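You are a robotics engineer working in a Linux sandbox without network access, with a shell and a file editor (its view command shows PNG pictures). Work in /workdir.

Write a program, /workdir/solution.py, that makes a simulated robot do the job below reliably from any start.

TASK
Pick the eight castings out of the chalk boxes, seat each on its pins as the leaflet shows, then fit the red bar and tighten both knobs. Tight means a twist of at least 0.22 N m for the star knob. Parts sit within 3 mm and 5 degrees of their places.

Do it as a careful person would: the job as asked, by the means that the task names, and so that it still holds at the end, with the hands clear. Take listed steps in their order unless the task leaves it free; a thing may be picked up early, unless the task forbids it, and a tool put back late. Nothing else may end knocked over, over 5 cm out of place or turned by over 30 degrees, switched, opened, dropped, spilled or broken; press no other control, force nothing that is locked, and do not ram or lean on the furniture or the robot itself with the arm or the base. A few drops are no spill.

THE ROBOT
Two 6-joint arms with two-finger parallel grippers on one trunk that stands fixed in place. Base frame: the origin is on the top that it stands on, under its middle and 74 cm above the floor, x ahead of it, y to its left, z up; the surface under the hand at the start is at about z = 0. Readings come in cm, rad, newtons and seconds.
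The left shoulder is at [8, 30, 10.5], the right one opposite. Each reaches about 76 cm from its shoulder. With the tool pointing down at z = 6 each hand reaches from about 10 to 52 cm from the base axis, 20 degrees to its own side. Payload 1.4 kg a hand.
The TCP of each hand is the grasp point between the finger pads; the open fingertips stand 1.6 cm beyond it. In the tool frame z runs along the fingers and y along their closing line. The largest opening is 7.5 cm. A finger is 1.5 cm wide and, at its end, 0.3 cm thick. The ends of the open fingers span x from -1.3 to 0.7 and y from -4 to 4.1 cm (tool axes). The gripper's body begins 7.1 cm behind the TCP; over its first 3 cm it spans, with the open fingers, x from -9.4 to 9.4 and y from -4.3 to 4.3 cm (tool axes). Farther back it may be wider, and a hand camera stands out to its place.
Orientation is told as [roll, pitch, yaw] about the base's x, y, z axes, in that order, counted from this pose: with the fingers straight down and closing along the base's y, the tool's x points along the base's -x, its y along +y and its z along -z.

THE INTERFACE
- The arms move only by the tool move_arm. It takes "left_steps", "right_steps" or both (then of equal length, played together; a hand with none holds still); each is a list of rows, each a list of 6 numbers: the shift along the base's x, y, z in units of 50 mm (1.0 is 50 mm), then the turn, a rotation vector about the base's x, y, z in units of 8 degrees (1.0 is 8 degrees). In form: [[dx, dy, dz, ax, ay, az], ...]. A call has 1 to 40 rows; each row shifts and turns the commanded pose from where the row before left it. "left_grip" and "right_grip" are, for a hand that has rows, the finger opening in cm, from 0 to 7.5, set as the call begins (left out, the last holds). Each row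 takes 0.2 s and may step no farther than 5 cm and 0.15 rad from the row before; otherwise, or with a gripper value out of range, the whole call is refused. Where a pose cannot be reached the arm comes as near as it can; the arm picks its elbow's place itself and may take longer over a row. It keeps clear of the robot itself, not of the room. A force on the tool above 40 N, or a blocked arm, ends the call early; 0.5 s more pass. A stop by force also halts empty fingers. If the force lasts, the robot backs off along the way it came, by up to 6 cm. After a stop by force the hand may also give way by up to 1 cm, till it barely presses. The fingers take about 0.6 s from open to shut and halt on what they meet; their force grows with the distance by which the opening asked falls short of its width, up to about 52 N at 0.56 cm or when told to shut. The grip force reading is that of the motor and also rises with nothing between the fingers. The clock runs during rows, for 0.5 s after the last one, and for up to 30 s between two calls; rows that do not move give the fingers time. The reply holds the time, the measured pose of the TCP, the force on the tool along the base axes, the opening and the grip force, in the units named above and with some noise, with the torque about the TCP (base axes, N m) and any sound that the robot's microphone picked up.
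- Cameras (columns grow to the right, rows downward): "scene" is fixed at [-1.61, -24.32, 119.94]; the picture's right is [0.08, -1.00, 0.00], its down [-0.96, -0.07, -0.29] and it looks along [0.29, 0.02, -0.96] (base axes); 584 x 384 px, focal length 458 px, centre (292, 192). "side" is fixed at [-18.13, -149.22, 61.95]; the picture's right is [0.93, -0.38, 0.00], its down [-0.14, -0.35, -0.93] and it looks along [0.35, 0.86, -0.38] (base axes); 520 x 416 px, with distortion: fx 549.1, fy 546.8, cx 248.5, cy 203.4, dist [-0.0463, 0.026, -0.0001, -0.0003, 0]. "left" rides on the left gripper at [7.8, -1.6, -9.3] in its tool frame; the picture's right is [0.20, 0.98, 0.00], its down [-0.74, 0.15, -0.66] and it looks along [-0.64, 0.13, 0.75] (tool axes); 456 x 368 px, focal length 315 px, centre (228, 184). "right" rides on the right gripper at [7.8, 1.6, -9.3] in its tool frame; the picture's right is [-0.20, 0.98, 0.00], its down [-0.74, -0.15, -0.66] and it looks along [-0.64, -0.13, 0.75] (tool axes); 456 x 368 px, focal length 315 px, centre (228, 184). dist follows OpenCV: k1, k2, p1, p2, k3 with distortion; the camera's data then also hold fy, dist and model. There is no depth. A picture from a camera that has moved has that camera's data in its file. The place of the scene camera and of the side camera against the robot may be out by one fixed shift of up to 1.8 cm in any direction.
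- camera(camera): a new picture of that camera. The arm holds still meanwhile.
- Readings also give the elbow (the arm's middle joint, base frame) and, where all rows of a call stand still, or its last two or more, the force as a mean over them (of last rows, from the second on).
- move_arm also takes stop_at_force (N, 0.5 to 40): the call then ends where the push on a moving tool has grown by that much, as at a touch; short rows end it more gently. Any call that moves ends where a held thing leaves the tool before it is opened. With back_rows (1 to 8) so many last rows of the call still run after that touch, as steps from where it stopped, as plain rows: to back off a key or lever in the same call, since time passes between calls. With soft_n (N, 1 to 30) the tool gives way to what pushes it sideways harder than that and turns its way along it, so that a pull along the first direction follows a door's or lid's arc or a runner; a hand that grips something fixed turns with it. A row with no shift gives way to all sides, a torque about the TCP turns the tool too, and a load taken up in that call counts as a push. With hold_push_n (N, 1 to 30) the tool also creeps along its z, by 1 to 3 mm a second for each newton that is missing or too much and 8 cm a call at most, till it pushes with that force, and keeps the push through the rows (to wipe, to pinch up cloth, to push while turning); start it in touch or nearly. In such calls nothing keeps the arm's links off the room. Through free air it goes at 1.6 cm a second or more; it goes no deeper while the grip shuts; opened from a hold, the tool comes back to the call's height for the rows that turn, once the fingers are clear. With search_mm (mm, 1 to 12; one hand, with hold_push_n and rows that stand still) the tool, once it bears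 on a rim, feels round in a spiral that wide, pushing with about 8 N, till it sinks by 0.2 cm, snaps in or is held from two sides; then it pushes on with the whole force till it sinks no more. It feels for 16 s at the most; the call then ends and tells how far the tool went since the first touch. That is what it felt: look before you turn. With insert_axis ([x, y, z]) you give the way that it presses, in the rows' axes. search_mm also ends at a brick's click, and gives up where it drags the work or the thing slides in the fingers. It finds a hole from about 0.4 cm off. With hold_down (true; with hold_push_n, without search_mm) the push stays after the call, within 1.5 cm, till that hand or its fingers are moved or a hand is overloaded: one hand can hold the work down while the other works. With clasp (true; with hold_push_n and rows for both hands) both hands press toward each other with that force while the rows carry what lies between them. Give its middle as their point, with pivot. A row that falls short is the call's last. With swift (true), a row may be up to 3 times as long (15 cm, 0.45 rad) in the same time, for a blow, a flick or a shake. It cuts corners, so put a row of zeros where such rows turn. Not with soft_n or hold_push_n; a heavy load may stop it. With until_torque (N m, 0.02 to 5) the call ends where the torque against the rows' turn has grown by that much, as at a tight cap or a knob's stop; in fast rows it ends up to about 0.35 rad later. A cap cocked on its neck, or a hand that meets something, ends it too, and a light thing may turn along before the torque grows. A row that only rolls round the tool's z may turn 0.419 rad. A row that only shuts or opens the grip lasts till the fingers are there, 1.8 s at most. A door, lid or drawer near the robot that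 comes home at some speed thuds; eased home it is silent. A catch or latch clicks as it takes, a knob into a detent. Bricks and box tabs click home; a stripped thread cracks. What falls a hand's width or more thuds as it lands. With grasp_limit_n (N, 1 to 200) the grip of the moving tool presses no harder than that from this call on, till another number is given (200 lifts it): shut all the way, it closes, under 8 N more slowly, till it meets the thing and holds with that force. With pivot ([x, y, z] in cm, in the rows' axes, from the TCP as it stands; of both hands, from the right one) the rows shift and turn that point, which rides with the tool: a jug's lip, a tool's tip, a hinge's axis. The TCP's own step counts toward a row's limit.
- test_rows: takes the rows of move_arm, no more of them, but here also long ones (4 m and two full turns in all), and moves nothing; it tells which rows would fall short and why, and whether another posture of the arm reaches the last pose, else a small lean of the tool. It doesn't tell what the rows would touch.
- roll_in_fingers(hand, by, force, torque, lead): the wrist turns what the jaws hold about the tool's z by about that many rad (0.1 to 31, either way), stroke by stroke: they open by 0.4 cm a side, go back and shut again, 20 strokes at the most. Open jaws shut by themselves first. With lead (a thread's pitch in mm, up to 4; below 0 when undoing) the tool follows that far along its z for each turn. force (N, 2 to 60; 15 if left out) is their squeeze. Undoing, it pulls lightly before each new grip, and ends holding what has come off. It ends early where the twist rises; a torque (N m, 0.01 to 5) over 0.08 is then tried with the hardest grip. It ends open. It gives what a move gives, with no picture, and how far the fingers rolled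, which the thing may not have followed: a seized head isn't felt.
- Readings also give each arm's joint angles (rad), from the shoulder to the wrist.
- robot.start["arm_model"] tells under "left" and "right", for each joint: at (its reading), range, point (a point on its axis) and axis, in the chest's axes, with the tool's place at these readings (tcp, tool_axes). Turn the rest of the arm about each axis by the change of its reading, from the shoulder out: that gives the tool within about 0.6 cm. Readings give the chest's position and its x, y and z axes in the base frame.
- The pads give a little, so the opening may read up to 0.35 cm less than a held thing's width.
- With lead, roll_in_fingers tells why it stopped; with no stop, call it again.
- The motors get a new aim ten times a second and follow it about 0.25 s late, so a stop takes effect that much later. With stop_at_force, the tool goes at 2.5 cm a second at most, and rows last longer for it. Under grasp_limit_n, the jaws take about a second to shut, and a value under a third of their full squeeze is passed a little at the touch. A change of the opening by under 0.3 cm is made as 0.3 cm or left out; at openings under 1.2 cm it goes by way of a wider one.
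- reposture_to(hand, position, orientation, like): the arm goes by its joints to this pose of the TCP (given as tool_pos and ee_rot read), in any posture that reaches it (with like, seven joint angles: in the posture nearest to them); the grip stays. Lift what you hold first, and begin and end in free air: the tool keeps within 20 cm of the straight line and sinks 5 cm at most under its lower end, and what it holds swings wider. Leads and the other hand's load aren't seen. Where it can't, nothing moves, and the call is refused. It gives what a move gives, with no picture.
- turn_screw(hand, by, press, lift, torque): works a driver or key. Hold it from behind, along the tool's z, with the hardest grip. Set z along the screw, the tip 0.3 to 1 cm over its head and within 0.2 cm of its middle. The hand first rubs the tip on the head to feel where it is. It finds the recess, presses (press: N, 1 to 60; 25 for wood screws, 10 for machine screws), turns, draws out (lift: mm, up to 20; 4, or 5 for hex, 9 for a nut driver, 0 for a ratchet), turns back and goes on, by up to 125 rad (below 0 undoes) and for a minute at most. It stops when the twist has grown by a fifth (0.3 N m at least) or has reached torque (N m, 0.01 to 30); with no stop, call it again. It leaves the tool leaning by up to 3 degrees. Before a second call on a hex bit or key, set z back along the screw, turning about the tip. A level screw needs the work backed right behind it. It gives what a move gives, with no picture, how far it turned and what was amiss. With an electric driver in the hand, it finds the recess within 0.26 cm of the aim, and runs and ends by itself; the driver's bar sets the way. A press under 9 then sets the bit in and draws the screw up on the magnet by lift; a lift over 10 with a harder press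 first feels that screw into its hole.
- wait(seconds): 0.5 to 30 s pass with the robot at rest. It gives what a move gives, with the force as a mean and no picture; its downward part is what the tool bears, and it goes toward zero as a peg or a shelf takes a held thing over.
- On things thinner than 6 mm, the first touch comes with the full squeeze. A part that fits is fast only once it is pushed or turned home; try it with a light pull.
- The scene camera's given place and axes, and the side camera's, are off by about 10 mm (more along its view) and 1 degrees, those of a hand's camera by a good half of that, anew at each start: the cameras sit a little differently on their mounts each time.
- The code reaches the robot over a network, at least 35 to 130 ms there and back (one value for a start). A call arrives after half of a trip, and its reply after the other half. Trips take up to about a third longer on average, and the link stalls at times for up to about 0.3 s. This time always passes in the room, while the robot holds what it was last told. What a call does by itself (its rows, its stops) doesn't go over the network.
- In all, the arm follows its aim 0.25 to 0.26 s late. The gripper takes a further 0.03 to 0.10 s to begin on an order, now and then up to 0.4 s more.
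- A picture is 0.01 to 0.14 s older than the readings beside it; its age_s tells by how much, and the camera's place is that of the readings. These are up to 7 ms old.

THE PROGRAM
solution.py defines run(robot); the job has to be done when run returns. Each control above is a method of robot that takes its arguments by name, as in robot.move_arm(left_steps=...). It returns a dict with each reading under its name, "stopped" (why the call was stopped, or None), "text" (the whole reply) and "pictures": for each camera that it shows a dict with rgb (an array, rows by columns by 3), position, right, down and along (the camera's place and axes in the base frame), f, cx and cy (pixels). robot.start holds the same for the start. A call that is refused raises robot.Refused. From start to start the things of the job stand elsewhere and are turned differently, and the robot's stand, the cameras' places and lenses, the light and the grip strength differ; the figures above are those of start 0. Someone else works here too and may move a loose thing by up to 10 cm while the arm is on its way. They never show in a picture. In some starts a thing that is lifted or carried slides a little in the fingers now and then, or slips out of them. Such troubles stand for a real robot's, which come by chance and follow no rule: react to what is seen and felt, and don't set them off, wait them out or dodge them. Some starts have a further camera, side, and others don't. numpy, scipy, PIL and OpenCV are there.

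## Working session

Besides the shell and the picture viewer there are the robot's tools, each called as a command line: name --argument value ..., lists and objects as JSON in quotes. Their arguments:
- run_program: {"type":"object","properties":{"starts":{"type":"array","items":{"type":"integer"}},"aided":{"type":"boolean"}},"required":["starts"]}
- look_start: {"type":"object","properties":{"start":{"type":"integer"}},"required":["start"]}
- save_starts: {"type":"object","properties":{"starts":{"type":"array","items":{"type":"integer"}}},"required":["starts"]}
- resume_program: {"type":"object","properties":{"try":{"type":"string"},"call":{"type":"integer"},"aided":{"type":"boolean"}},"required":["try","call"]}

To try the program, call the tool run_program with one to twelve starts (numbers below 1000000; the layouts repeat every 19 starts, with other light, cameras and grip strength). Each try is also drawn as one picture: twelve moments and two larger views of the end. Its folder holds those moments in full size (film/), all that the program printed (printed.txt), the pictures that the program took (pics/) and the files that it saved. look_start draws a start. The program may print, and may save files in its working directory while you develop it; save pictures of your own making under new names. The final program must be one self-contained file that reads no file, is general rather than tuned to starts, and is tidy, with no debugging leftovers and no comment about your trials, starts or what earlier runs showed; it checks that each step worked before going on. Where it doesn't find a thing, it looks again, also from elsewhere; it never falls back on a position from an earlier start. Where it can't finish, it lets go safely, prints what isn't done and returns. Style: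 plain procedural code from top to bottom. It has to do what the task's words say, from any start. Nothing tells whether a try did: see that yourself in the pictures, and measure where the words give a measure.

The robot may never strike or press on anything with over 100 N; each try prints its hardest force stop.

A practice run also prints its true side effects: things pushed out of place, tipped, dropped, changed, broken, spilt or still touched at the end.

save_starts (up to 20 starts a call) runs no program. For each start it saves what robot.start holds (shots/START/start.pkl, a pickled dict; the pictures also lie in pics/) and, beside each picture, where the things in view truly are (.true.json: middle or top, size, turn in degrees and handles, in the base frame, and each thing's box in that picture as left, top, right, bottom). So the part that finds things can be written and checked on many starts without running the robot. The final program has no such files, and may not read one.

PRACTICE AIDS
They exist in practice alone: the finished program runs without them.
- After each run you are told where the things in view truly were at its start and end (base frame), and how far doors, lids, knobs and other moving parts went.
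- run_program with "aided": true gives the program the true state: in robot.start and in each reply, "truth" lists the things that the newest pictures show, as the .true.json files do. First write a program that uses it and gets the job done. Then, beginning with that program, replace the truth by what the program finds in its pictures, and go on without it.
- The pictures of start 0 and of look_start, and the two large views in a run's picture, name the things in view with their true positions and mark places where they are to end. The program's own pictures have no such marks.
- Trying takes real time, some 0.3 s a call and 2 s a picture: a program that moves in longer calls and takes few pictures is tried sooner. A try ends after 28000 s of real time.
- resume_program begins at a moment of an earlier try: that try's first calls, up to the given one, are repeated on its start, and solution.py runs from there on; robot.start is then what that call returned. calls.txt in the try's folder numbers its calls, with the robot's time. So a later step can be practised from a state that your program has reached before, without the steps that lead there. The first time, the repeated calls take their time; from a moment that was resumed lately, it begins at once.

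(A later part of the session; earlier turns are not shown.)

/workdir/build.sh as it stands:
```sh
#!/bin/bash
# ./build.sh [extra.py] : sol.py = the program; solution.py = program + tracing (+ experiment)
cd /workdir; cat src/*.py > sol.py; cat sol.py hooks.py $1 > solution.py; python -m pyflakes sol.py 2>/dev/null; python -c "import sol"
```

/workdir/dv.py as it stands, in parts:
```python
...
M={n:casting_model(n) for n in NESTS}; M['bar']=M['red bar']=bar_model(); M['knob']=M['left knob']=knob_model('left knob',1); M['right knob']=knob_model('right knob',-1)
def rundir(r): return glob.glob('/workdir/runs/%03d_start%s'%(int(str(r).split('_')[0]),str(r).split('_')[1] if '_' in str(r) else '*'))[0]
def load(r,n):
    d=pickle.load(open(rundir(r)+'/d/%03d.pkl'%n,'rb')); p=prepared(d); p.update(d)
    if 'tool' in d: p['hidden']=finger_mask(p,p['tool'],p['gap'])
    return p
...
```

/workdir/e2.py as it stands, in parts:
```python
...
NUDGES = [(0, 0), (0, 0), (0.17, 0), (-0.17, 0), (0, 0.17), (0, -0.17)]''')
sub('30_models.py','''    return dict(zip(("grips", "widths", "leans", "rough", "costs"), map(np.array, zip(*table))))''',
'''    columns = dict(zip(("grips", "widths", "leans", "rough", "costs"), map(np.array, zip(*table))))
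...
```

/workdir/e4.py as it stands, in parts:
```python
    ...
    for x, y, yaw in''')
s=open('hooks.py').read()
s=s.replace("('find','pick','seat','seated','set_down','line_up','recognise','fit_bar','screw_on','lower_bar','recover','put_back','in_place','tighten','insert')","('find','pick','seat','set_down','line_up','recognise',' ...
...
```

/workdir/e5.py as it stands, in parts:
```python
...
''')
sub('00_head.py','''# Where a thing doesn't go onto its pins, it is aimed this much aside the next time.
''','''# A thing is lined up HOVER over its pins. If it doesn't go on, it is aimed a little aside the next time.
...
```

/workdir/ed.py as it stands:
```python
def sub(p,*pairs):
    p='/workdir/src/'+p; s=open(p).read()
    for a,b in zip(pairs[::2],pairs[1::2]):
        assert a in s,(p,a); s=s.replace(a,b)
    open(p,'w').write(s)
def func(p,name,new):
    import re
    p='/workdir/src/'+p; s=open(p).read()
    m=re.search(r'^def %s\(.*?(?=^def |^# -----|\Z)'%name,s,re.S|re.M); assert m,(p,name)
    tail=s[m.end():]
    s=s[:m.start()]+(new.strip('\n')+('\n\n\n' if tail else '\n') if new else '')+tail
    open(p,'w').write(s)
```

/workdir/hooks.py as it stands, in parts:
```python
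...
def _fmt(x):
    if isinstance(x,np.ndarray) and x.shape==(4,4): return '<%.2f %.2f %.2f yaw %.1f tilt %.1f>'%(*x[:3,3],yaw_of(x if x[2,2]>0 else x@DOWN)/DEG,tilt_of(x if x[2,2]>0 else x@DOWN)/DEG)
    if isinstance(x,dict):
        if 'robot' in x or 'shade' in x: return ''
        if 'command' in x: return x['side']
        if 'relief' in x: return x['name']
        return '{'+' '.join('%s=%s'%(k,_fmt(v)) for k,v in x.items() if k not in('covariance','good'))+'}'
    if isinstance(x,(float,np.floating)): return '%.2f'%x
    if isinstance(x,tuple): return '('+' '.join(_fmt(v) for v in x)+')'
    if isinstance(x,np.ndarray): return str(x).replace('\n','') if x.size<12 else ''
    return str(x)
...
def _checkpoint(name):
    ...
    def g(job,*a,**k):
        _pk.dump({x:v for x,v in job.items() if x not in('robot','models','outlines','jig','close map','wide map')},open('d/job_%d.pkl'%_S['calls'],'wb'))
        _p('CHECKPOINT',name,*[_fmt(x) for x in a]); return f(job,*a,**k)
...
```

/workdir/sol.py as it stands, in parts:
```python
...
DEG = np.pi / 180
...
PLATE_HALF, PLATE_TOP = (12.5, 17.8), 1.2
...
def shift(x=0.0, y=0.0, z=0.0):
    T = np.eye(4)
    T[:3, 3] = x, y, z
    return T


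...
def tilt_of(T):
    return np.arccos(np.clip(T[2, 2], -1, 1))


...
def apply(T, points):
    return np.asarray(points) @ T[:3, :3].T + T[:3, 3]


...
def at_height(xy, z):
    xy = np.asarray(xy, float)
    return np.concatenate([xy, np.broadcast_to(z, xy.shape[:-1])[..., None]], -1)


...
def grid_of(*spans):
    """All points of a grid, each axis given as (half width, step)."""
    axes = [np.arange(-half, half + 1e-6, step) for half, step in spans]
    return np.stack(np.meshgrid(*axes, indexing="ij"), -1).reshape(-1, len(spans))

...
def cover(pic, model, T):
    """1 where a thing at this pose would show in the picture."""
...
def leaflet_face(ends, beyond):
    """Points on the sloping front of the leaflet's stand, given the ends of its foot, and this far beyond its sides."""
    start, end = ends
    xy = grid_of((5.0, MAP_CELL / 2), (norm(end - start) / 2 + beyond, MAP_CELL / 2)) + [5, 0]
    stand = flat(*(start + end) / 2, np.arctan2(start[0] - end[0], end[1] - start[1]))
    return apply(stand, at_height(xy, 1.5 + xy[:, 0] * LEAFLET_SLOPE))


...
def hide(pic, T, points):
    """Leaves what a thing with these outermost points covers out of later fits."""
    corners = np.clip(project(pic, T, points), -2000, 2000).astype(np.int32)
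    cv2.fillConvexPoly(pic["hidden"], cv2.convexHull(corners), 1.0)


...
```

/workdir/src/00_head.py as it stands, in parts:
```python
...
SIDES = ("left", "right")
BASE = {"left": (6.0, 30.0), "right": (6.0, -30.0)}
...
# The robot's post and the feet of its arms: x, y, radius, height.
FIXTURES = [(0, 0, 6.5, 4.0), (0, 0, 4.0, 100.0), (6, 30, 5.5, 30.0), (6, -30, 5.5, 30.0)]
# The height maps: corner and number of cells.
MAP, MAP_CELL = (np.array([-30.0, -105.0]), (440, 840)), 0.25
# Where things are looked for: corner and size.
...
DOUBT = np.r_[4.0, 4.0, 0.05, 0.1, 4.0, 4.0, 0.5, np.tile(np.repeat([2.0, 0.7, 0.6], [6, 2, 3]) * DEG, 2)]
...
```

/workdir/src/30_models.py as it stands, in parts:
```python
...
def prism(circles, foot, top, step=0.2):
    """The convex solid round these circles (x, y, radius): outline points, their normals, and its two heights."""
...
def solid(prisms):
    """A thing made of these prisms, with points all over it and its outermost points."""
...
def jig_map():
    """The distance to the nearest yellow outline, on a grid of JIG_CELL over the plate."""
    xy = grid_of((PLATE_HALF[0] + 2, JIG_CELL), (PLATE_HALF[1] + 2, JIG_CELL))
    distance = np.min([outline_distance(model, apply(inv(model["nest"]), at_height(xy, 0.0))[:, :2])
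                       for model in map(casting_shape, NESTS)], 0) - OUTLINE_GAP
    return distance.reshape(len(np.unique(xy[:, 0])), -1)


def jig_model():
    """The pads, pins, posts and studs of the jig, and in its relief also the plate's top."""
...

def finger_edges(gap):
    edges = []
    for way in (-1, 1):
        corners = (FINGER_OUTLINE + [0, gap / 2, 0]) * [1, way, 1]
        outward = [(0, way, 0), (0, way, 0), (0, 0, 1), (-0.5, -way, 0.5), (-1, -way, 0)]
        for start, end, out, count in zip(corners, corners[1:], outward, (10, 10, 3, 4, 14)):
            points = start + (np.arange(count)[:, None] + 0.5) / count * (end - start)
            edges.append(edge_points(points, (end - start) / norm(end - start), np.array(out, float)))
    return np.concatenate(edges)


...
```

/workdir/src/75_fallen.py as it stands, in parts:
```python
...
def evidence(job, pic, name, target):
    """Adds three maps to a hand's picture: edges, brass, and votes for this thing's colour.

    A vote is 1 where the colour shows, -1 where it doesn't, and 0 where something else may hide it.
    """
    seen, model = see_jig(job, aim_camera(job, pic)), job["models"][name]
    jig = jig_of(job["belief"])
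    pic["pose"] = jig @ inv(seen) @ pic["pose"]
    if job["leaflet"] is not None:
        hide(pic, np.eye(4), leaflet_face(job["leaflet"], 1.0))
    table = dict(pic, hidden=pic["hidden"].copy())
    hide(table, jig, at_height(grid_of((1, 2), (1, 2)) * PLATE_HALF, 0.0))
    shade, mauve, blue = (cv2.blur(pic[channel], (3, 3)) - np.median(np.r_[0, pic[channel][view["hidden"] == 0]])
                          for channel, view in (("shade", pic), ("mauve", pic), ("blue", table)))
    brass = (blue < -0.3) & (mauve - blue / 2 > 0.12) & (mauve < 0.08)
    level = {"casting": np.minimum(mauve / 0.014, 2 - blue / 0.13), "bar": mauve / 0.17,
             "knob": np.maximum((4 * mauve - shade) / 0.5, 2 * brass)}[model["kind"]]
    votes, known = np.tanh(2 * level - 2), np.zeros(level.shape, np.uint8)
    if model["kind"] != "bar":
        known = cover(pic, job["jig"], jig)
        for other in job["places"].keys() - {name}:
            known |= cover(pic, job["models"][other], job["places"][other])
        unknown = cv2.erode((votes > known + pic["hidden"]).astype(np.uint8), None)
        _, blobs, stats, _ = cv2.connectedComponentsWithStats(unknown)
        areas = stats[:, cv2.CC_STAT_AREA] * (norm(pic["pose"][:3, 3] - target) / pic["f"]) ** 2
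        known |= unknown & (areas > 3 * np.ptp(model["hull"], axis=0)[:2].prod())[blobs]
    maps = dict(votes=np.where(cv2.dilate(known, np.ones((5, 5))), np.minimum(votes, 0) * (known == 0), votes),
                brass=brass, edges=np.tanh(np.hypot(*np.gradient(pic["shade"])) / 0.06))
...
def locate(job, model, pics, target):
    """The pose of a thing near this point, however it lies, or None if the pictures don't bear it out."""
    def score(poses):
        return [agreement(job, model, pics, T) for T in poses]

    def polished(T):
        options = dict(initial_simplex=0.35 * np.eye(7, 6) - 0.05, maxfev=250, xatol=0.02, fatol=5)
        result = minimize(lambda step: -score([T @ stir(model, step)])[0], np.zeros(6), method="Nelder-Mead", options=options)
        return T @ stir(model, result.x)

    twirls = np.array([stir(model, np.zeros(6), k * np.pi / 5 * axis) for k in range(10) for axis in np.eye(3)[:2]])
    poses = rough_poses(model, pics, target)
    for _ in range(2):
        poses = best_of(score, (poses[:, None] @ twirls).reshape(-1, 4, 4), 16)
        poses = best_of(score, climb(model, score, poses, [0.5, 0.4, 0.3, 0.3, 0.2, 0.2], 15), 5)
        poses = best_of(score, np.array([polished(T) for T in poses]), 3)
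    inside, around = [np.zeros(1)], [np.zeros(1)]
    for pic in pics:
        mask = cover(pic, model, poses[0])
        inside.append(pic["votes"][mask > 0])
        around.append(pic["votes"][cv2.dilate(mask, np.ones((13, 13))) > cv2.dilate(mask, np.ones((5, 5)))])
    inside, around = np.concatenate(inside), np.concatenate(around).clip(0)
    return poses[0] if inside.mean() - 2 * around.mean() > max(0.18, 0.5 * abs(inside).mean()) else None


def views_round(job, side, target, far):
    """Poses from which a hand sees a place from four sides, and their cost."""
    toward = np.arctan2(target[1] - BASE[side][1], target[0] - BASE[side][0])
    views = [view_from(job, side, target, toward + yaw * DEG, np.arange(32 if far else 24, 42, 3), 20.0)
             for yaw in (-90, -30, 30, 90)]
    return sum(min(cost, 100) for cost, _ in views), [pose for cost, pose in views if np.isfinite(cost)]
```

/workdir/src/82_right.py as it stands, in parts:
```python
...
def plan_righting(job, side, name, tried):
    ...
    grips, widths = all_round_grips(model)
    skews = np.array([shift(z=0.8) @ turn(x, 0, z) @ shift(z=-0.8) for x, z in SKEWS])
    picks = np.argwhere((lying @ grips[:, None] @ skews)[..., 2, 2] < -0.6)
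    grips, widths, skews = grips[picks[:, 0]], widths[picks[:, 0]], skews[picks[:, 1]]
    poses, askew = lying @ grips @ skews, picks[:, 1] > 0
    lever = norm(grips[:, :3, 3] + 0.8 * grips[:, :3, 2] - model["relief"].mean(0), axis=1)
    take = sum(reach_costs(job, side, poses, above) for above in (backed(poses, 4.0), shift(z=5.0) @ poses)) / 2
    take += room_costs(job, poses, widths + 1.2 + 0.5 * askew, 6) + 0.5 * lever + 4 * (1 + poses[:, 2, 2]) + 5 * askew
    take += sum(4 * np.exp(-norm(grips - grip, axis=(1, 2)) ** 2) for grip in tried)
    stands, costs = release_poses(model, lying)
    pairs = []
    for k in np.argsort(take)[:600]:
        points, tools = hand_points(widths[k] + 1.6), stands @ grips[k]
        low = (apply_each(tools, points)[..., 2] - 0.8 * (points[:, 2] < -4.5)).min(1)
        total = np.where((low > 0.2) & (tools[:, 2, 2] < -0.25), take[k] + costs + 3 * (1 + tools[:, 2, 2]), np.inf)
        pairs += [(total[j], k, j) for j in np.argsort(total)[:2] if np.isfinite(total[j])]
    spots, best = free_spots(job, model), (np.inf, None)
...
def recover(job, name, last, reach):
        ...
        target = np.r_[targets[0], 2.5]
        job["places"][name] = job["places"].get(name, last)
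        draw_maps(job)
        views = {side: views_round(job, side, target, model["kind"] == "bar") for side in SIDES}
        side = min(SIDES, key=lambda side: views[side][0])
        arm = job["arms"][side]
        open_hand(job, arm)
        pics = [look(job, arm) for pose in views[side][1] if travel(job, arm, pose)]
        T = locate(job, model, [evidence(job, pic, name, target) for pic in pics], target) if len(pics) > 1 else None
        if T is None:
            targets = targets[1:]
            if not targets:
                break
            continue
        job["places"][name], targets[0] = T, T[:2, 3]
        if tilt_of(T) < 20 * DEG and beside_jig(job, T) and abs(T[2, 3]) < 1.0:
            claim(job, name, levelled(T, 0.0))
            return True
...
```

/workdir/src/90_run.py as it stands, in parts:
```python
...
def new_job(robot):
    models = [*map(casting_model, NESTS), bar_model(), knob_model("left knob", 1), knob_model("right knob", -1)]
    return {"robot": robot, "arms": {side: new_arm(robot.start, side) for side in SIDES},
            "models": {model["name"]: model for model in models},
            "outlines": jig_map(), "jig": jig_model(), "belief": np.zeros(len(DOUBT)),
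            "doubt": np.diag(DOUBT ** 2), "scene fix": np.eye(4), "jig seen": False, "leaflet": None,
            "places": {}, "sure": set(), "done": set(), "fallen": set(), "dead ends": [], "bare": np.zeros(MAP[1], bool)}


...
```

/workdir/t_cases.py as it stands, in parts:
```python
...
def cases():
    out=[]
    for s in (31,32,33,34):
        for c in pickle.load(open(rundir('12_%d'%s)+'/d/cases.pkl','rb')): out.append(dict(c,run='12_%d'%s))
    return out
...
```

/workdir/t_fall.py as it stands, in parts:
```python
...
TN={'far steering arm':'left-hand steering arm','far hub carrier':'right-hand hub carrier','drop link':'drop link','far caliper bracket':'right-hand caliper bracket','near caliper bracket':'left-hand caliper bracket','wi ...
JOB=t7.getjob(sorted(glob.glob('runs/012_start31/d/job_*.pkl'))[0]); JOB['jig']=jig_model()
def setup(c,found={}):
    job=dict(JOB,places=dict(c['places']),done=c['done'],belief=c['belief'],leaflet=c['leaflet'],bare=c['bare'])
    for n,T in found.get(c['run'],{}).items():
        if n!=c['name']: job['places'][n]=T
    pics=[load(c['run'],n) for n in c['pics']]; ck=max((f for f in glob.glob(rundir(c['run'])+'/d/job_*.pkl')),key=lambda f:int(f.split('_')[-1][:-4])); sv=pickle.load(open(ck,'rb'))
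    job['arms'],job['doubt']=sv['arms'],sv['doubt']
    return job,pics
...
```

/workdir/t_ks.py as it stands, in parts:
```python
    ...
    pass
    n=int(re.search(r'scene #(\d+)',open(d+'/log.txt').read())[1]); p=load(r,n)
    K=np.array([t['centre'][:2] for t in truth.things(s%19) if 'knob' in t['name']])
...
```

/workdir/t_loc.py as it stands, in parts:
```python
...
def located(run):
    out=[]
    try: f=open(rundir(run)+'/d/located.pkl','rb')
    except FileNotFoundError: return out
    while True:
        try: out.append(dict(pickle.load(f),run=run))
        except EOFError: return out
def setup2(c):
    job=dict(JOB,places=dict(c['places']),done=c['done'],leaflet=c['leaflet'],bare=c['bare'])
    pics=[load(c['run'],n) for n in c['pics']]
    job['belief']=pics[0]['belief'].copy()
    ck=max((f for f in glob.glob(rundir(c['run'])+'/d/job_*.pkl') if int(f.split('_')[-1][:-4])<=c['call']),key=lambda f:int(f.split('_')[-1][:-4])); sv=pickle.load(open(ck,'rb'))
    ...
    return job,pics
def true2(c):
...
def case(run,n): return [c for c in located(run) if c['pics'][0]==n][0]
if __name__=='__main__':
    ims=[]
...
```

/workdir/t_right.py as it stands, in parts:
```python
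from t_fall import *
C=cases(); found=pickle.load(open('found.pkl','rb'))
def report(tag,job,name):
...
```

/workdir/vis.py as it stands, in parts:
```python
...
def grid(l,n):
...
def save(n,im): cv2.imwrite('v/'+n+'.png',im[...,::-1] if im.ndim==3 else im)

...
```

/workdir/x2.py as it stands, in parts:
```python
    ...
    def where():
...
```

```bash
cd /workdir && python - <<'E'
s=open('hooks.py').read()
s=s.replace("    if isinstance(x,tuple):","    if isinstance(x,list): return ''\n    if isinstance(x,tuple):")
open('hooks.py','w').write(s)
E
for f in runs/013_start*/log.txt; do grep -aE '^ *[0-9]+ +[0-9]+\.[0-9] ' $f | cut -c1-330 | sed 's/ \[{.position.*//' > /tmp/x && cp /tmp/x $f; done
cat > pl.py <<'E'
import sys,re,glob
# pl.py RUN START [from_call [to_call [skip,words]]] : compact log (at most 70 lines)
d=glob.glob('/workdir/runs/%03d_start%s'%(int(sys.argv[1]),sys.argv[2]))[0]
a=int(sys.argv[3]) if len(sys.argv)>3 else 0; b=int(sys.argv[4]) if len(sys.argv)>4 else 10**9
skip=sys.argv[5].split(',') if len(sys.argv)>5 else []; n=0
for l in open(d+'/log.txt'):
    m=re.match(r'\s*(\d+) +\d+\.\d ',l)
    if not m or not a<=int(m[1])<=b or any(s in l for s in skip): continue
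    print(re.sub(r' +',' ',l.strip())[:200]); n+=1
    if n>=70: print('...'); break
E
python pl.py 13 102 117 129 match,look,jig; python pl.py 13 101 286 298 match,look,jig;  python pl.py 13 101 487 496 match,look,jig
```

```text
117 278.9 scene #37
117 278.9 plan_righting left far hub carrier []
117 278.9 => {side=left grip=<2.21 -0.11 1.00 yaw -15.0 tilt 90.0> skew=<0.00 0.00 0.00 yaw 0.0 tilt 0.0> width=2.00 cost=7.43 stand=<13.47 -6.17 1.83 yaw -45.0 tilt 46.0>}
117 278.9 plan_righting right far hub carrier []
117 278.9 => {side=right grip=<2.33 0.65 1.00 yaw -30.0 tilt 90.0> skew=<0.00 0.00 0.00 yaw 0.0 tilt 0.0> width=2.00 cost=7.26 stand=<42.67 -32.80 1.49 yaw 135.0 tilt 36.0>}
117 278.9 set_upright far hub carrier {side=right grip=<2.33 0.65 1.00 yaw -30.0 tilt 90.0> skew=<0.00 0.00 0.00 yaw 0.0 tilt 0.0> width=2.00 cost=7.26 stand=<42.67 -32.80 1.49 yaw 135.0 tilt 36.0>}
118 288.6 fingers 7.5 gap 7.5 force 0.2
119 293.6 drive l 19 err [0.14 0.1 0.06] dq [-0.18 0.45 -0.62 0.2 0.05 -0.25] F [2.7, 1.6, 2.7] Mz 0.07 gap 7.5
120 300.0 drive r 26 err [0.07 0.02 0.01] dq [-0.11 0.29 -0.45 0.29 0.23 0.04] F [-3.1, -4.3, -1.4] Mz 0.1 gap 7.5
122 301.3 fingers 3.6 gap 3.6 force 0.1
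123 302.9 drive r 2 err [ 0.03 -0.04 -0.24] dq [-0.02 0.16 0.24 -0.25 -0.13 -0.04] F [-4.4, -4.3, -2.4] Mz 0.07 gap 3.6
123 302.9 take right far hub carrier <2.33 0.65 1.00 yaw -30.0 tilt 90.0> 2.00 3.78
124 305.1 drive r 5 err [ 0.15 -0.76 2.29] dq [-1.38 -1.56 -2.18 4.16 1.69 0.81] F [5.4, -5.8, 15.0] Mz 0.23 gap 3.6
125 306.9 drive r 3 err [ 0.15 -0.78 2.22] dq [-1.32 -1.84 -1.58 3.63 1.49 0.33] F [4.0, -7.2, 17.4] Mz 0.18 gap 3.6
126 308.7 drive r 3 err [ 0.11 -0.76 2.16] dq [-1.42 -2.05 -0.88 3.01 1.99 -0.01] F [4.1, -8.4, 20.6] Mz 0.2 gap 3.6
127 311.5 drive r 7 err [-0.12 0.2 -1.47] dq [ 0.24 1.85 0.13 -0.31 0.13 -0.09] F [-1.2, 0.4, -2.2] Mz -0.03 gap 3.6
127 311.5 => False
128 316.8 drive r 19 err [-0.08 0.08 -1.14] dq [ 0.42 1.1 1.12 -0.19 -0.97 -0.3 ] F [2.1, -2.7, 1.5] Mz -0.03 gap 3.6
286 618.2 scene #87
286 618.2 plan_righting left near caliper bracket [array([[ 0.85, 0.47, 0.23, 4.41],
286 618.2 => {side=left grip=<0.61 -1.18 0.75 yaw 45.0 tilt 90.0> skew=<0.00 0.00 0.00 yaw 0.0 tilt 0.0> width=1.50 cost=4.70 stand=<39.90 18.30 1.82 yaw 165.0 tilt 36.0>}
286 618.2 plan_righting right near caliper bracket [array([[ 0.85, 0.47, 0.23, 4.41],
286 618.2 => {side=right grip=<4.58 -0.96 0.49 yaw 166.0 tilt 45.0> skew=<0.00 0.00 0.00 yaw 0.0 tilt 0.0> width=2.20 cost=8.48 stand=<43.06 -30.03 0.94 yaw -135.0 tilt 12.0>}
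286 618.2 set_upright near caliper bracket {side=left grip=<0.61 -1.18 0.75 yaw 45.0 tilt 90.0> skew=<0.00 0.00 0.00 yaw 0.0 tilt 0.0> width=1.50 cost=4.70 stand=<39.90 18.30 1.82 yaw 165.0 tilt 36.0>
287 632.3 drive l 10 err [0.11 0.03 0.03] dq [ 0.12 0.09 -0.21 -0.02 -0.11 0.13] F [-5.0, -0.5, -1.7] Mz 0.06 gap 7.47
289 633.5 fingers 3.1 gap 3.12 force 0.1
290 634.9 drive l 1 err [-0.04 -0.02 -0.11] dq [-0.01 0.21 -0.01 0.05 -0.15 -0.36] F [5.4, 0.7, 1.7] Mz 0.04 gap 3.12
290 634.9 take left near caliper bracket <0.61 -1.18 0.75 yaw 45.0 tilt 90.0> 1.50 5.80
291 637.6 drive l 8 err [0.04 0.07 0.1 ] dq [ 0.01 -0.06 -0.17 0.18 0.26 0.27] F [0.4, 0.3, 1.4] Mz -0.04 gap 3.12
292 638.6 fingers 0.0 gap 1.52 force 56.5
292 638.6 => True
293 641.2 drive l 7 err [-0.03 0.02 -0.07] dq [-0.08 0.24 -0.19 0.27 0.27 0.18] F [0.5, 0.3, -3.4] Mz -0.03 gap 1.52
293 641.2 set_down left <39.90 18.30 1.82 yaw 165.0 tilt 36.0>
294 645.8 STOPPED stopped in row 17 (left hand): the held thing left the tool; the commanded pose is now the measured one
294 645.8 TEXT stopped in row 17 (left hand): the held thing left the tool; the commanded pose is now the measured one
294 645.8 drive l 20 err [ 2.1 -0.02 -0.06] dq [ -3.79 4.2 -10.21 9.27 9.41 1.84] F [-0.1, 0.3, -0.4] Mz 0.03 gap 0.0
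294 645.8 let_go left 2.00
295 646.8 fingers 2.0 gap 2.0 force 0.3
296 649.5 drive l 8 err [-0.14 -0.07 -0.03] dq [-0.04 -0.25 0.36 -0.08 -0.06 -0.05] F [0.3, -0.6, -2.3] Mz 0.03 gap 2.0
297 651.0 fingers 7.5 gap 7.45 force 0.0
298 658.6 drive l 19 err [-0.13 0.08 -0.09] dq [ 0.25 -0.09 0.26 0.07 -0.36 -0.08] F [-3.9, 1.3, -2.3] Mz 0.06 gap 7.45
487 1144.0 scene #153
487 1144.0 plan_righting left wishbone [array([[ 1. , 0. , -0. , -1.3 ],
487 1144.0 plan_righting right wishbone [array([[ 1. , 0. , -0. , -1.3 ],
487 1144.0 => {side=right grip=<-1.30 -1.20 0.75 yaw 0.0 tilt 90.0> skew=<0.00 0.00 0.00 yaw 0.0 tilt 0.0> width=1.50 cost=4.59 stand=<39.79 -40.09 1.64 yaw -75.0 tilt 36.0>}
487 1144.0 set_upright wishbone {side=right grip=<-1.30 -1.20 0.75 yaw 0.0 tilt 90.0> skew=<0.00 0.00 0.00 yaw 0.0 tilt 0.0> width=1.50 cost=4.59 stand=<39.79 -40.09 1.64 yaw -75.0 tilt 36.0>}
488 1159.9 drive r 20 err [-0.02 0.06 -0.21] dq [ 0.5 0.16 0.24 -0.2 -0.87 -0.29] F [3.8, -0.9, 0.2] Mz 0.03 gap 7.5
490 1161.0 fingers 3.1 gap 3.09 force 0.2
491 1162.4 drive r 1 err [0.05 0.07 0.16] dq [ 0.31 -0.12 -0.22 0.18 -0.39 -0.05] F [-0.5, 0.5, 1.4] Mz -0.05 gap 3.09
491 1162.4 take right wishbone <-1.30 -1.20 0.75 yaw 0.0 tilt 90.0> 1.50 4.51
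492 1164.8 drive r 6 err [-0.02 0.05 0.03] dq [ 0.27 -0.14 0.1 -0.03 -0.44 -0.08] F [0.0, 1.4, 2.4] Mz -0.05 gap 3.09
493 1165.8 fingers 0.0 gap 1.54 force 57.2
493 1165.8 => True
494 1168.2 STOPPED stopped in row 10 (right hand): the held thing left the tool; the commanded pose is now the measured one
494 1168.2 TEXT stopped in row 10 (right hand): the held thing left the tool; the commanded pose is now the measured one
494 1168.2 drive r 7 err [ 0.23 -0.05 -0.06] dq [-0.08 0.07 0.08 -0.66 0.16 0.1 ] F [0.6, 1.0, -2.1] Mz -0.04 gap 0.0
494 1168.2 set_down right <39.79 -40.09 1.64 yaw -75.0 tilt 36.0>
494 1168.2 let_go right 2.00
495 1169.2 fingers 2.0 gap 2.0 force 0.1
496 1171.6 drive r 6 err [-0.07 -0.13 -0.17] dq [-0.19 0.2 0.12 0. -0.08 0. ] F [-0.5, -0.2, -1.8] Mz 0.03 gap 2.0
```

```bash
cd /workdir && python - <<'E'
from ed import *
sub('75_fallen.py','''    table = dict(pic, hidden=pic["hidden"].copy())
    hide(table, jig, at_height(grid_of((1, 2), (1, 2)) * PLATE_HALF, 0.0))
    shade, mauve, blue = (cv2.blur(pic[channel], (3, 3)) - np.median(np.r_[0, pic[channel][view["hidden"] == 0]])
                          for channel, view in (("shade", pic), ("mauve", pic), ("blue", table)))
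''','''    plate = cover(pic, dict(corners=at_height(grid_of((1, 2), (1, 2)) * PLATE_HALF - 0.0, 0.0)[None]), jig)
    shade, mauve, blue = (cv2.blur(pic[channel], (3, 3)) - np.median(np.r_[0, pic[channel][pic["hidden"] + off == 0]])
                          for channel, off in (("shade", 0), ("mauve", plate), ("blue", plate)))
    grey = np.minimum(mauve / 0.012 + 3 * cv2.erode(plate, np.ones((11, 11))), 2.6 - abs(blue - 0.02) / 0.045)
'''.replace(' - 0.0, 0.0',', 0.0'),
'''    level = {"casting": np.minimum(mauve / 0.014, 2 - blue / 0.13), "bar": mauve / 0.17,''',
'''    level = {"casting": np.where(pic["colour"].max(2) > 248, 1.1, grey), "bar": mauve / 0.17,''',
'''    inside, around = [np.zeros(1)], [np.zeros(1)]
    for pic in pics:
        mask = cover(pic, model, poses[0])
        inside.append(pic["votes"][mask > 0])
        around.append(pic["votes"][cv2.dilate(mask, np.ones((13, 13))) > cv2.dilate(mask, np.ones((5, 5)))])
    inside, around = np.concatenate(inside), np.concatenate(around).clip(0)
    return poses[0] if inside.mean() - 2 * around.mean() > max(0.18, 0.5 * abs(inside).mean()) else None
''','''    return poses[0]


def borne_out(model, pics, T):
    """Whether the pictures show a thing's colour where this pose puts it, and not around it."""
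    inside, around = [np.zeros(1)], [np.zeros(1)]
    for pic in pics:
        mask = cover(pic, model, T)
        inside.append(pic["votes"][mask > 0])
        around.append(pic["votes"][cv2.dilate(mask, np.ones((13, 13))) > cv2.dilate(mask, np.ones((5, 5)))])
    inside, around = np.concatenate(inside), np.concatenate(around).clip(0)
    return inside.mean() - 2 * around.mean() > max(0.18, 0.5 * abs(inside).mean())
''','''"""The pose of a thing near this point, however it lies, or None if the pictures don't bear it out."""''','''"""The likeliest pose of a thing near this point, however it lies."""''')
sub('82_right.py','''        T = locate(job, model, [evidence(job, pic, name, target) for pic in pics], target) if len(pics) > 1 else None
        if T is None:''','''        pics = [evidence(job, pic, name, target) for pic in pics]
        T = locate(job, model, pics, target) if len(pics) > 1 else None
        if T is None or not borne_out(model, pics, T):''',
'''    take += sum(4 * np.exp''','''    take += 2.5 * ((abs(grips[:, 2, 1]) > 0.9) & (widths < 1.7))
    take += sum(4 * np.exp''')
E
./build.sh x4.py; python t_loc.py 13_100:25 13_101:89 13_102:39 13_102:147 13_104:26 13_105:105 13_102:47
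```

```text
(no output)
```

View /workdir/v/a.png

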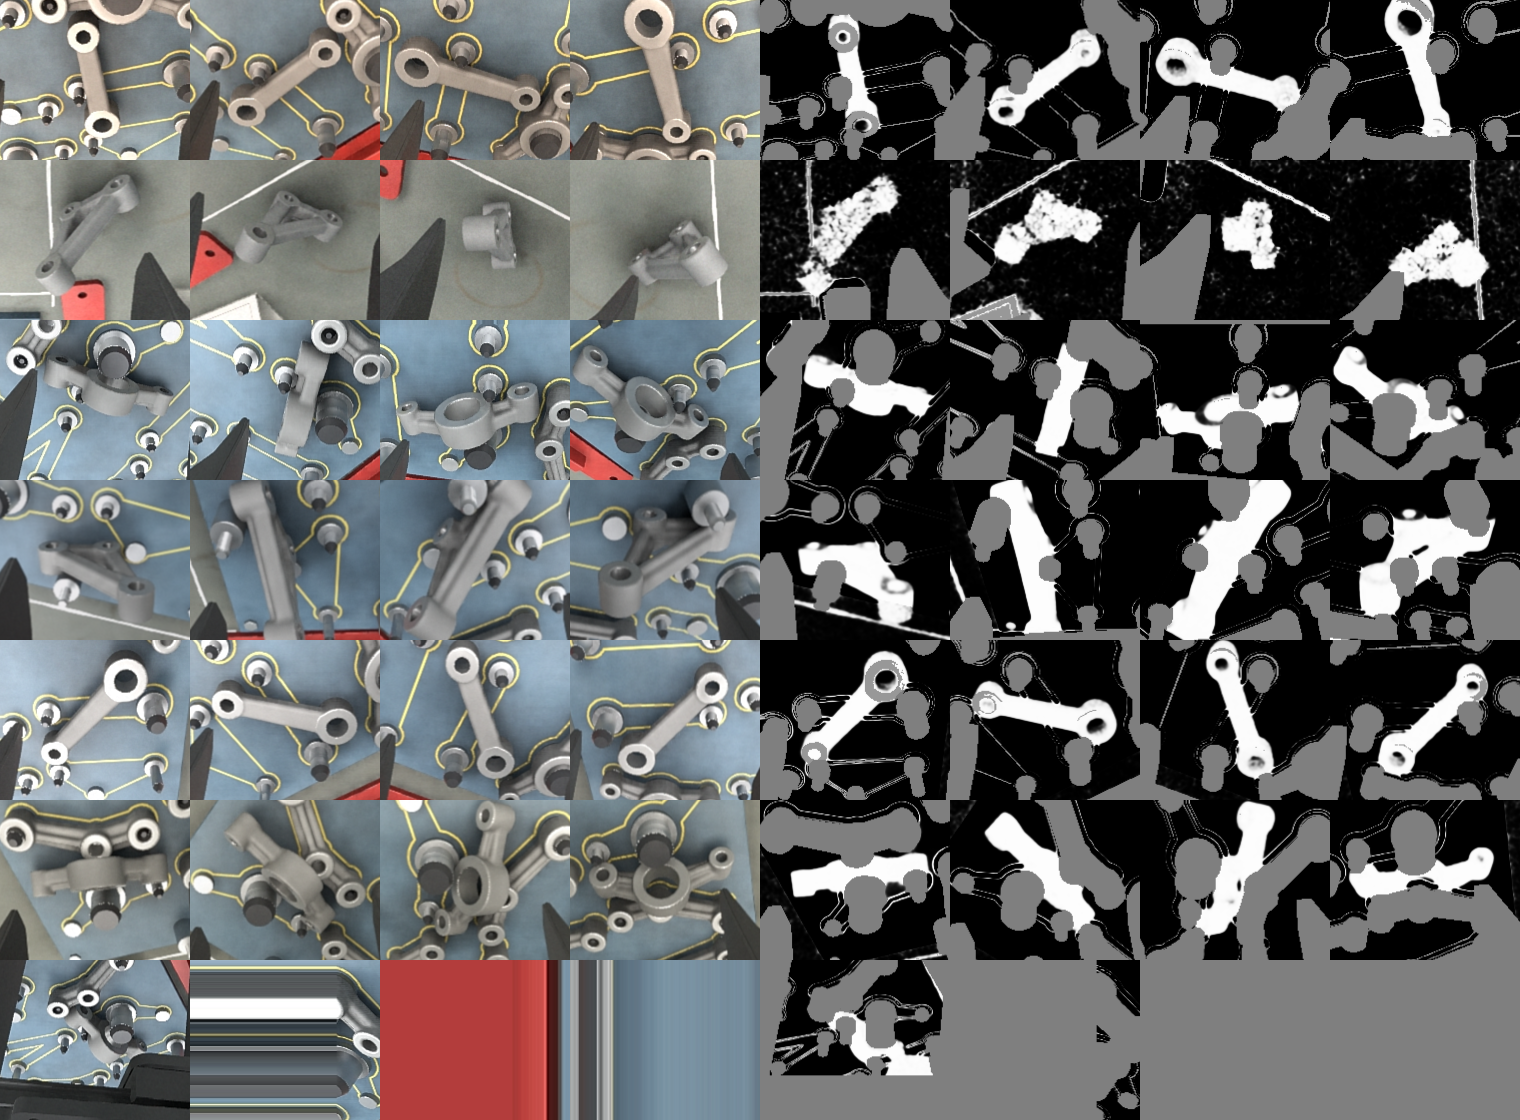

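```bash
cd /workdir && python - <<'E'
from ed import *
sub('75_fallen.py','''    votes, known = np.tanh(2 * level - 2), np.zeros(level.shape, np.uint8)''','''    votes, known = cv2.morphologyEx(np.tanh(2 * level - 2), cv2.MORPH_OPEN, None), np.zeros(level.shape, np.uint8)''')
E
./build.sh x4.py; cat > t_all.py <<'E'
import os; os.environ['OMP_NUM_THREADS']=os.environ['OPENBLAS_NUM_THREADS']='1'
from t_loc import *
cv2.setNumThreads(1)
def allcases(runs=('13',)):
    out=[dict(c,target=np.r_[c['at'][:2,3],2.5],old=i) for i,c in enumerate(cases())]
    for d in sorted(glob.glob('runs/0[1-9][0-9]_start*/d/located.pkl')):
        r=d.split('/')[1].replace('start',''); out+=located(r.lstrip('0'))
    return out
FOUND=pickle.load(open('found.pkl','rb')); OLD=cases()
def prep(c):
    if 'old' in c: job,pics=setup(c,{c['run']:{OLD[j]['name']:T for j,T in FOUND.items() if j<c['old'] and OLD[j]['run']==c['run']}})
    else: job,pics=setup2(c)
    return job,[evidence(job,p,c['name'],c['target']) for p in pics],job['models'][c['name']]
def key(c): return '%s:%d'%(c['run'],c['pics'][0])
def one(c):
    job,pics,m=prep(c); return key(c),locate(job,m,pics,c['target'])
if __name__=='__main__':
    from multiprocessing import Pool
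    C=[c for c in allcases() if c['pics'] and (len(sys.argv)<2 or any(key(c).startswith(a) for a in sys.argv[1:]))]
    try: R=pickle.load(open('best.pkl','rb'))
    except FileNotFoundError: R={}
    with Pool(2) as p: R.update(p.map(one,C,1))
    pickle.dump(R,open('best.pkl','wb')); print(len(C))
E
time python t_all.py 2>&1 | tail -5
```

```text
129
real	9m8.462s
user	17m31.276s
sys	0m14.249s
```

```bash
cd /workdir && cat > t_ev.py <<'E'
from t_all import *
R=pickle.load(open('best.pkl','rb')); rows=[]
for c in allcases():
    if not c['pics'] or key(c) not in R: continue
    job,pics,m=prep(c); T=R[key(c)]; tr=true2(c)
    mid=apply(T,(m['relief'].max(0)+m['relief'].min(0))/2)
    err=norm(mid-tr['centre']) if tr else 99; dt=abs(tilt_of(T)/DEG-tr['tilt']) if tr else 99
    off=norm(c['target'][:2]-tr['centre'][:2]) if tr else 99
    ins=[];ar=[];ed=[];tot=0
    for p in pics:
        k=cover(p,m,T); ins.append(p['votes'][k>0]); ar.append(p['votes'][cv2.dilate(k,np.ones((13,13)))>cv2.dilate(k,np.ones((5,5)))])
        b=(k>cv2.erode(k,None))&(p['hidden']==0); ed.append(cv2.dilate(p['edges'],None)[b])
    ins,ar,ed=map(np.concatenate,(ins,ar,ed))
    rows.append((key(c),c['name'],err,dt,off,ins.mean(),abs(ins).mean(),ar.clip(0).mean(),ed.mean(),borne_out(m,pics,T),norm(mid[:2]-c['target'][:2])))
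pickle.dump(rows,open('rows.pkl','wb'))
good=[r for r in rows if r[2]<2.3 and r[3]<25]; bad=[r for r in rows if r not in good]
print(len(good),'right; accepted',sum(r[9] for r in good),'|',len(bad),'wrong; accepted',sum(r[9] for r in bad))
f=lambda r:'%-11s %-12s err %4.1f dt %3d off %4.1f in %.2f/%.2f out %.2f edge %.2f %s away %.0f'%(r[0],r[1][-12:],*r[2:])
print('-- right, rejected'); [print(f(r)) for r in good if not r[9]]
print('-- wrong, accepted or near'); [print(f(r)) for r in bad if r[9] or r[4]<11]
E
python t_ev.py | head -70
```

```text
73 right; accepted 73 | 56 wrong; accepted 17
-- right, rejected
-- wrong, accepted or near
12_31:196   right knob   err  1.9 dt  78 off  6.6 in 0.61/0.70 out 0.04 edge 0.96 True away 6
12_32:33    steering arm err  2.9 dt   2 off  2.2 in 0.74/0.86 out 0.00 edge 0.84 True away 4
12_32:50    steering arm err  2.9 dt   7 off 13.3 in 0.62/0.76 out 0.00 edge 0.86 True away 11
12_32:116   right knob   err  2.3 dt   3 off  2.0 in 0.54/0.64 out 0.00 edge 1.00 True away 0
12_32:124   red bar      err  3.2 dt   1 off  3.2 in 0.85/0.86 out 0.00 edge 0.82 True away 0
12_34:35    steering arm err 17.2 dt  72 off  3.5 in 0.56/0.73 out 0.21 edge 0.75 False away 15
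13_100:45   drop link    err  3.6 dt 114 off 16.5 in 0.49/0.70 out 0.00 edge 0.90 True away 14
13_100:53   drop link    err  1.5 dt  39 off 16.0 in 0.31/0.53 out 0.00 edge 0.85 True away 16
13_102:43    hub carrier err 23.5 dt  39 off 19.8 in 0.26/0.32 out 0.03 edge 0.96 True away 9
13_102:51    hub carrier err 22.5 dt  39 off 24.0 in 0.32/0.34 out 0.04 edge 0.94 True away 8
13_102:55    hub carrier err 23.8 dt  36 off 22.1 in 0.24/0.29 out 0.03 edge 0.94 True away 9
13_102:71    hub carrier err  1.5 dt  55 off 16.2 in 0.22/0.31 out 0.00 edge 0.84 True away 16
13_102:75    hub carrier err 25.3 dt  33 off 18.1 in 0.35/0.38 out 0.02 edge 0.95 True away 11
13_102:151  iper bracket err 22.5 dt  35 off 19.8 in 0.28/0.38 out 0.03 edge 0.96 True away 3
13_102:155  iper bracket err 15.7 dt   4 off 21.3 in 0.45/0.58 out 0.03 edge 0.83 True away 9
13_102:159  iper bracket err 15.8 dt  20 off 19.9 in 0.31/0.49 out 0.00 edge 0.86 True away 11
13_102:163  iper bracket err 15.6 dt   9 off 15.6 in 0.37/0.58 out 0.01 edge 0.82 True away 1
13_104:158   hub carrier err 20.5 dt  52 off 10.0 in 0.36/0.65 out 0.03 edge 0.87 False away 14
13_104:170   hub carrier err  9.3 dt 120 off  9.3 in 0.60/0.78 out 0.48 edge 0.55 False away 11
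13_104:188   hub carrier err 20.5 dt  52 off 10.0 in 0.35/0.66 out 0.04 edge 0.87 False away 14
13_104:195   hub carrier err  9.4 dt 112 off  1.9 in 0.67/0.76 out 0.47 edge 0.50 False away 7
13_104:271   hub carrier err  9.5 dt  10 off  1.9 in 0.72/0.85 out 0.38 edge 0.50 False away 8
13_105:129   hub carrier err  4.5 dt 112 off 19.0 in 0.19/0.23 out 0.00 edge 0.87 True away 18
```

```bash
cd /workdir && cat > t_v.py <<'E'
from t_all import *
R=pickle.load(open('best.pkl','rb')); ims=[]; C={key(c):c for c in allcases() if c['pics']}
for a in sys.argv[1:]:
    job,pics,m=prep(C[a])
    for p in pics[::int(os.environ.get('S',2))]:
        for im in (p['rgb'].copy(),np.dstack([((p['votes']+1)*127).astype(np.uint8)]*3)):
            cv2.drawContours(im,cv2.findContours(cover(p,m,R[a]),cv2.RETR_LIST,cv2.CHAIN_APPROX_NONE)[0],-1,(0,255,0),1); ims.append(cv2.resize(im,(342,276),interpolation=cv2.INTER_AREA))
save('a',grid(ims,4))
E
python t_v.py 13_104:195 13_104:158 12_34:35 13_102:51
```

```text
(no output)
```

View /workdir/v/a.png

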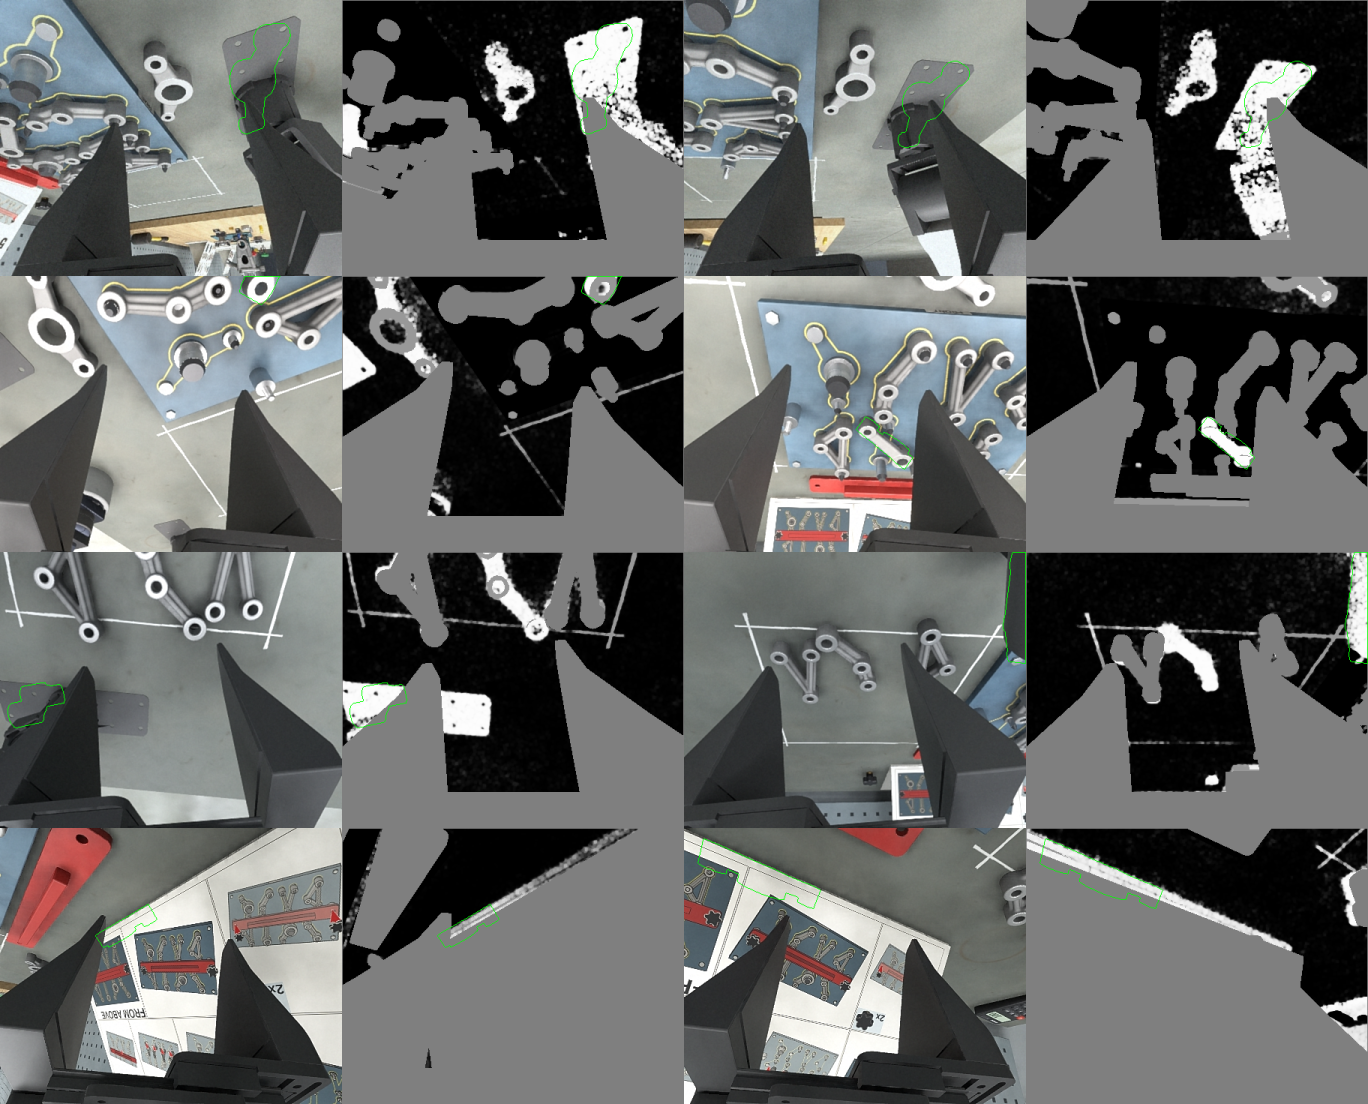

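```bash
cd /workdir && python - <<'E'
from ed import *
sub('30_models.py','''def finger_edges(gap):''','''def body_model():
    """The robot's post, the feet of its arms and their plates, as far up as a hand's camera may see them."""
    plates = [prism(at_height(grid_of((1, 2), (1, 2)) * FOOT_PLATE + BASE[side], 0.5), 0.0, 0.5) for side in SIDES]
    return solid(plates + [prism([circle], 0.0, min(height, 22.0)) for *circle, height in FIXTURES])


def finger_edges(gap):''')
sub('00_head.py','''(6, -30, 5.5, 30.0)]
''','''(6, -30, 5.5, 30.0)]
FOOT_PLATE = (3.6, 11.4)
''')
sub('90_run.py','''"outlines": jig_map(), "jig": jig_model(), "belief": np.zeros(len(DOUBT)),''','''"outlines": jig_map(), "jig": jig_model(), "body": body_model(), "belief": np.zeros(len(DOUBT)),''')
sub('75_fallen.py','known = cover(pic, job["jig"], jig)','known = cover(pic, job["jig"], jig) | cover(pic, job["body"], np.eye(4))',
'hide(pic, np.eye(4), leaflet_face(job["leaflet"], 1.0))','hide(pic, shift(-0.7, 0, -1.5), leaflet_face(job["leaflet"], 1.0))','> 248, 1.1,','> 248, 1.0,')
s=open('hooks.py').read().replace("'jig','close map'","'jig','body','close map'"); open('hooks.py','w').write(s)
s=open('t_fall.py').read().replace("JOB['jig']=jig_model()","JOB['jig']=jig_model(); JOB['body']=body_model()"); open('t_fall.py','w').write(s)
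E
./build.sh x4.py; python t_all.py 13_104:1 13_104:2 12_34:35 13_102:5 13_102:43 13_102:75 13_102:151 12_31:196 | tail -3; python t_v.py 13_104:195 13_104:158 12_34:35 12_31:196;  python t_ev.py | head -40
```

```text
21
76 right; accepted 75 | 53 wrong; accepted 13
-- right, rejected
13_104:170   hub carrier err  0.7 dt   0 off  9.3 in 0.25/0.70 out 0.00 edge 0.96 False away 9
-- wrong, accepted or near
12_31:196   right knob   err  1.8 dt  76 off  6.6 in 0.58/0.65 out 0.02 edge 0.96 True away 6
12_32:33    steering arm err  2.9 dt   2 off  2.2 in 0.73/0.85 out 0.00 edge 0.84 True away 4
12_32:50    steering arm err  2.9 dt   7 off 13.3 in 0.62/0.76 out 0.00 edge 0.86 True away 11
12_32:116   right knob   err  2.3 dt   3 off  2.0 in 0.54/0.64 out 0.00 edge 1.00 True away 0
12_32:124   red bar      err  3.2 dt   1 off  3.2 in 0.85/0.86 out 0.00 edge 0.82 True away 0
13_100:45   drop link    err  3.6 dt 114 off 16.5 in 0.48/0.70 out 0.00 edge 0.90 True away 14
13_100:53   drop link    err  1.5 dt  39 off 16.0 in 0.28/0.51 out 0.00 edge 0.85 True away 16
13_102:59    hub carrier err  2.8 dt  35 off 18.2 in 0.34/0.42 out 0.00 edge 0.90 True away 19
13_102:71    hub carrier err  1.5 dt  55 off 16.2 in 0.22/0.31 out 0.00 edge 0.84 True away 16
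13_102:155  iper bracket err 15.7 dt   4 off 21.3 in 0.44/0.58 out 0.03 edge 0.83 True away 9
13_102:159  iper bracket err 15.8 dt  20 off 19.9 in 0.31/0.48 out 0.00 edge 0.86 True away 11
13_102:163  iper bracket err 15.6 dt   9 off 15.6 in 0.37/0.58 out 0.01 edge 0.82 True away 1
13_104:158   hub carrier err 20.5 dt  52 off 10.0 in 0.35/0.63 out 0.03 edge 0.87 False away 14
13_104:188   hub carrier err 20.6 dt  52 off 10.0 in 0.35/0.64 out 0.03 edge 0.86 False away 14
13_105:129   hub carrier err  4.5 dt 112 off 19.0 in 0.19/0.23 out 0.00 edge 0.87 True away 18/workdir/t_ev.py:14: RuntimeWarning: Mean of empty slice.
  rows.append((key(c),c['name'],err,dt,off,ins.mean(),abs(ins).mean(),ar.clip(0).mean(),ed.mean(),borne_out(m,pics,T),norm(mid[:2]-c['target'][:2])))
numpy/_core/_methods.py:144: RuntimeWarning: invalid value encountered in divide
  ret = ret.dtype.type(ret / rcount)
```

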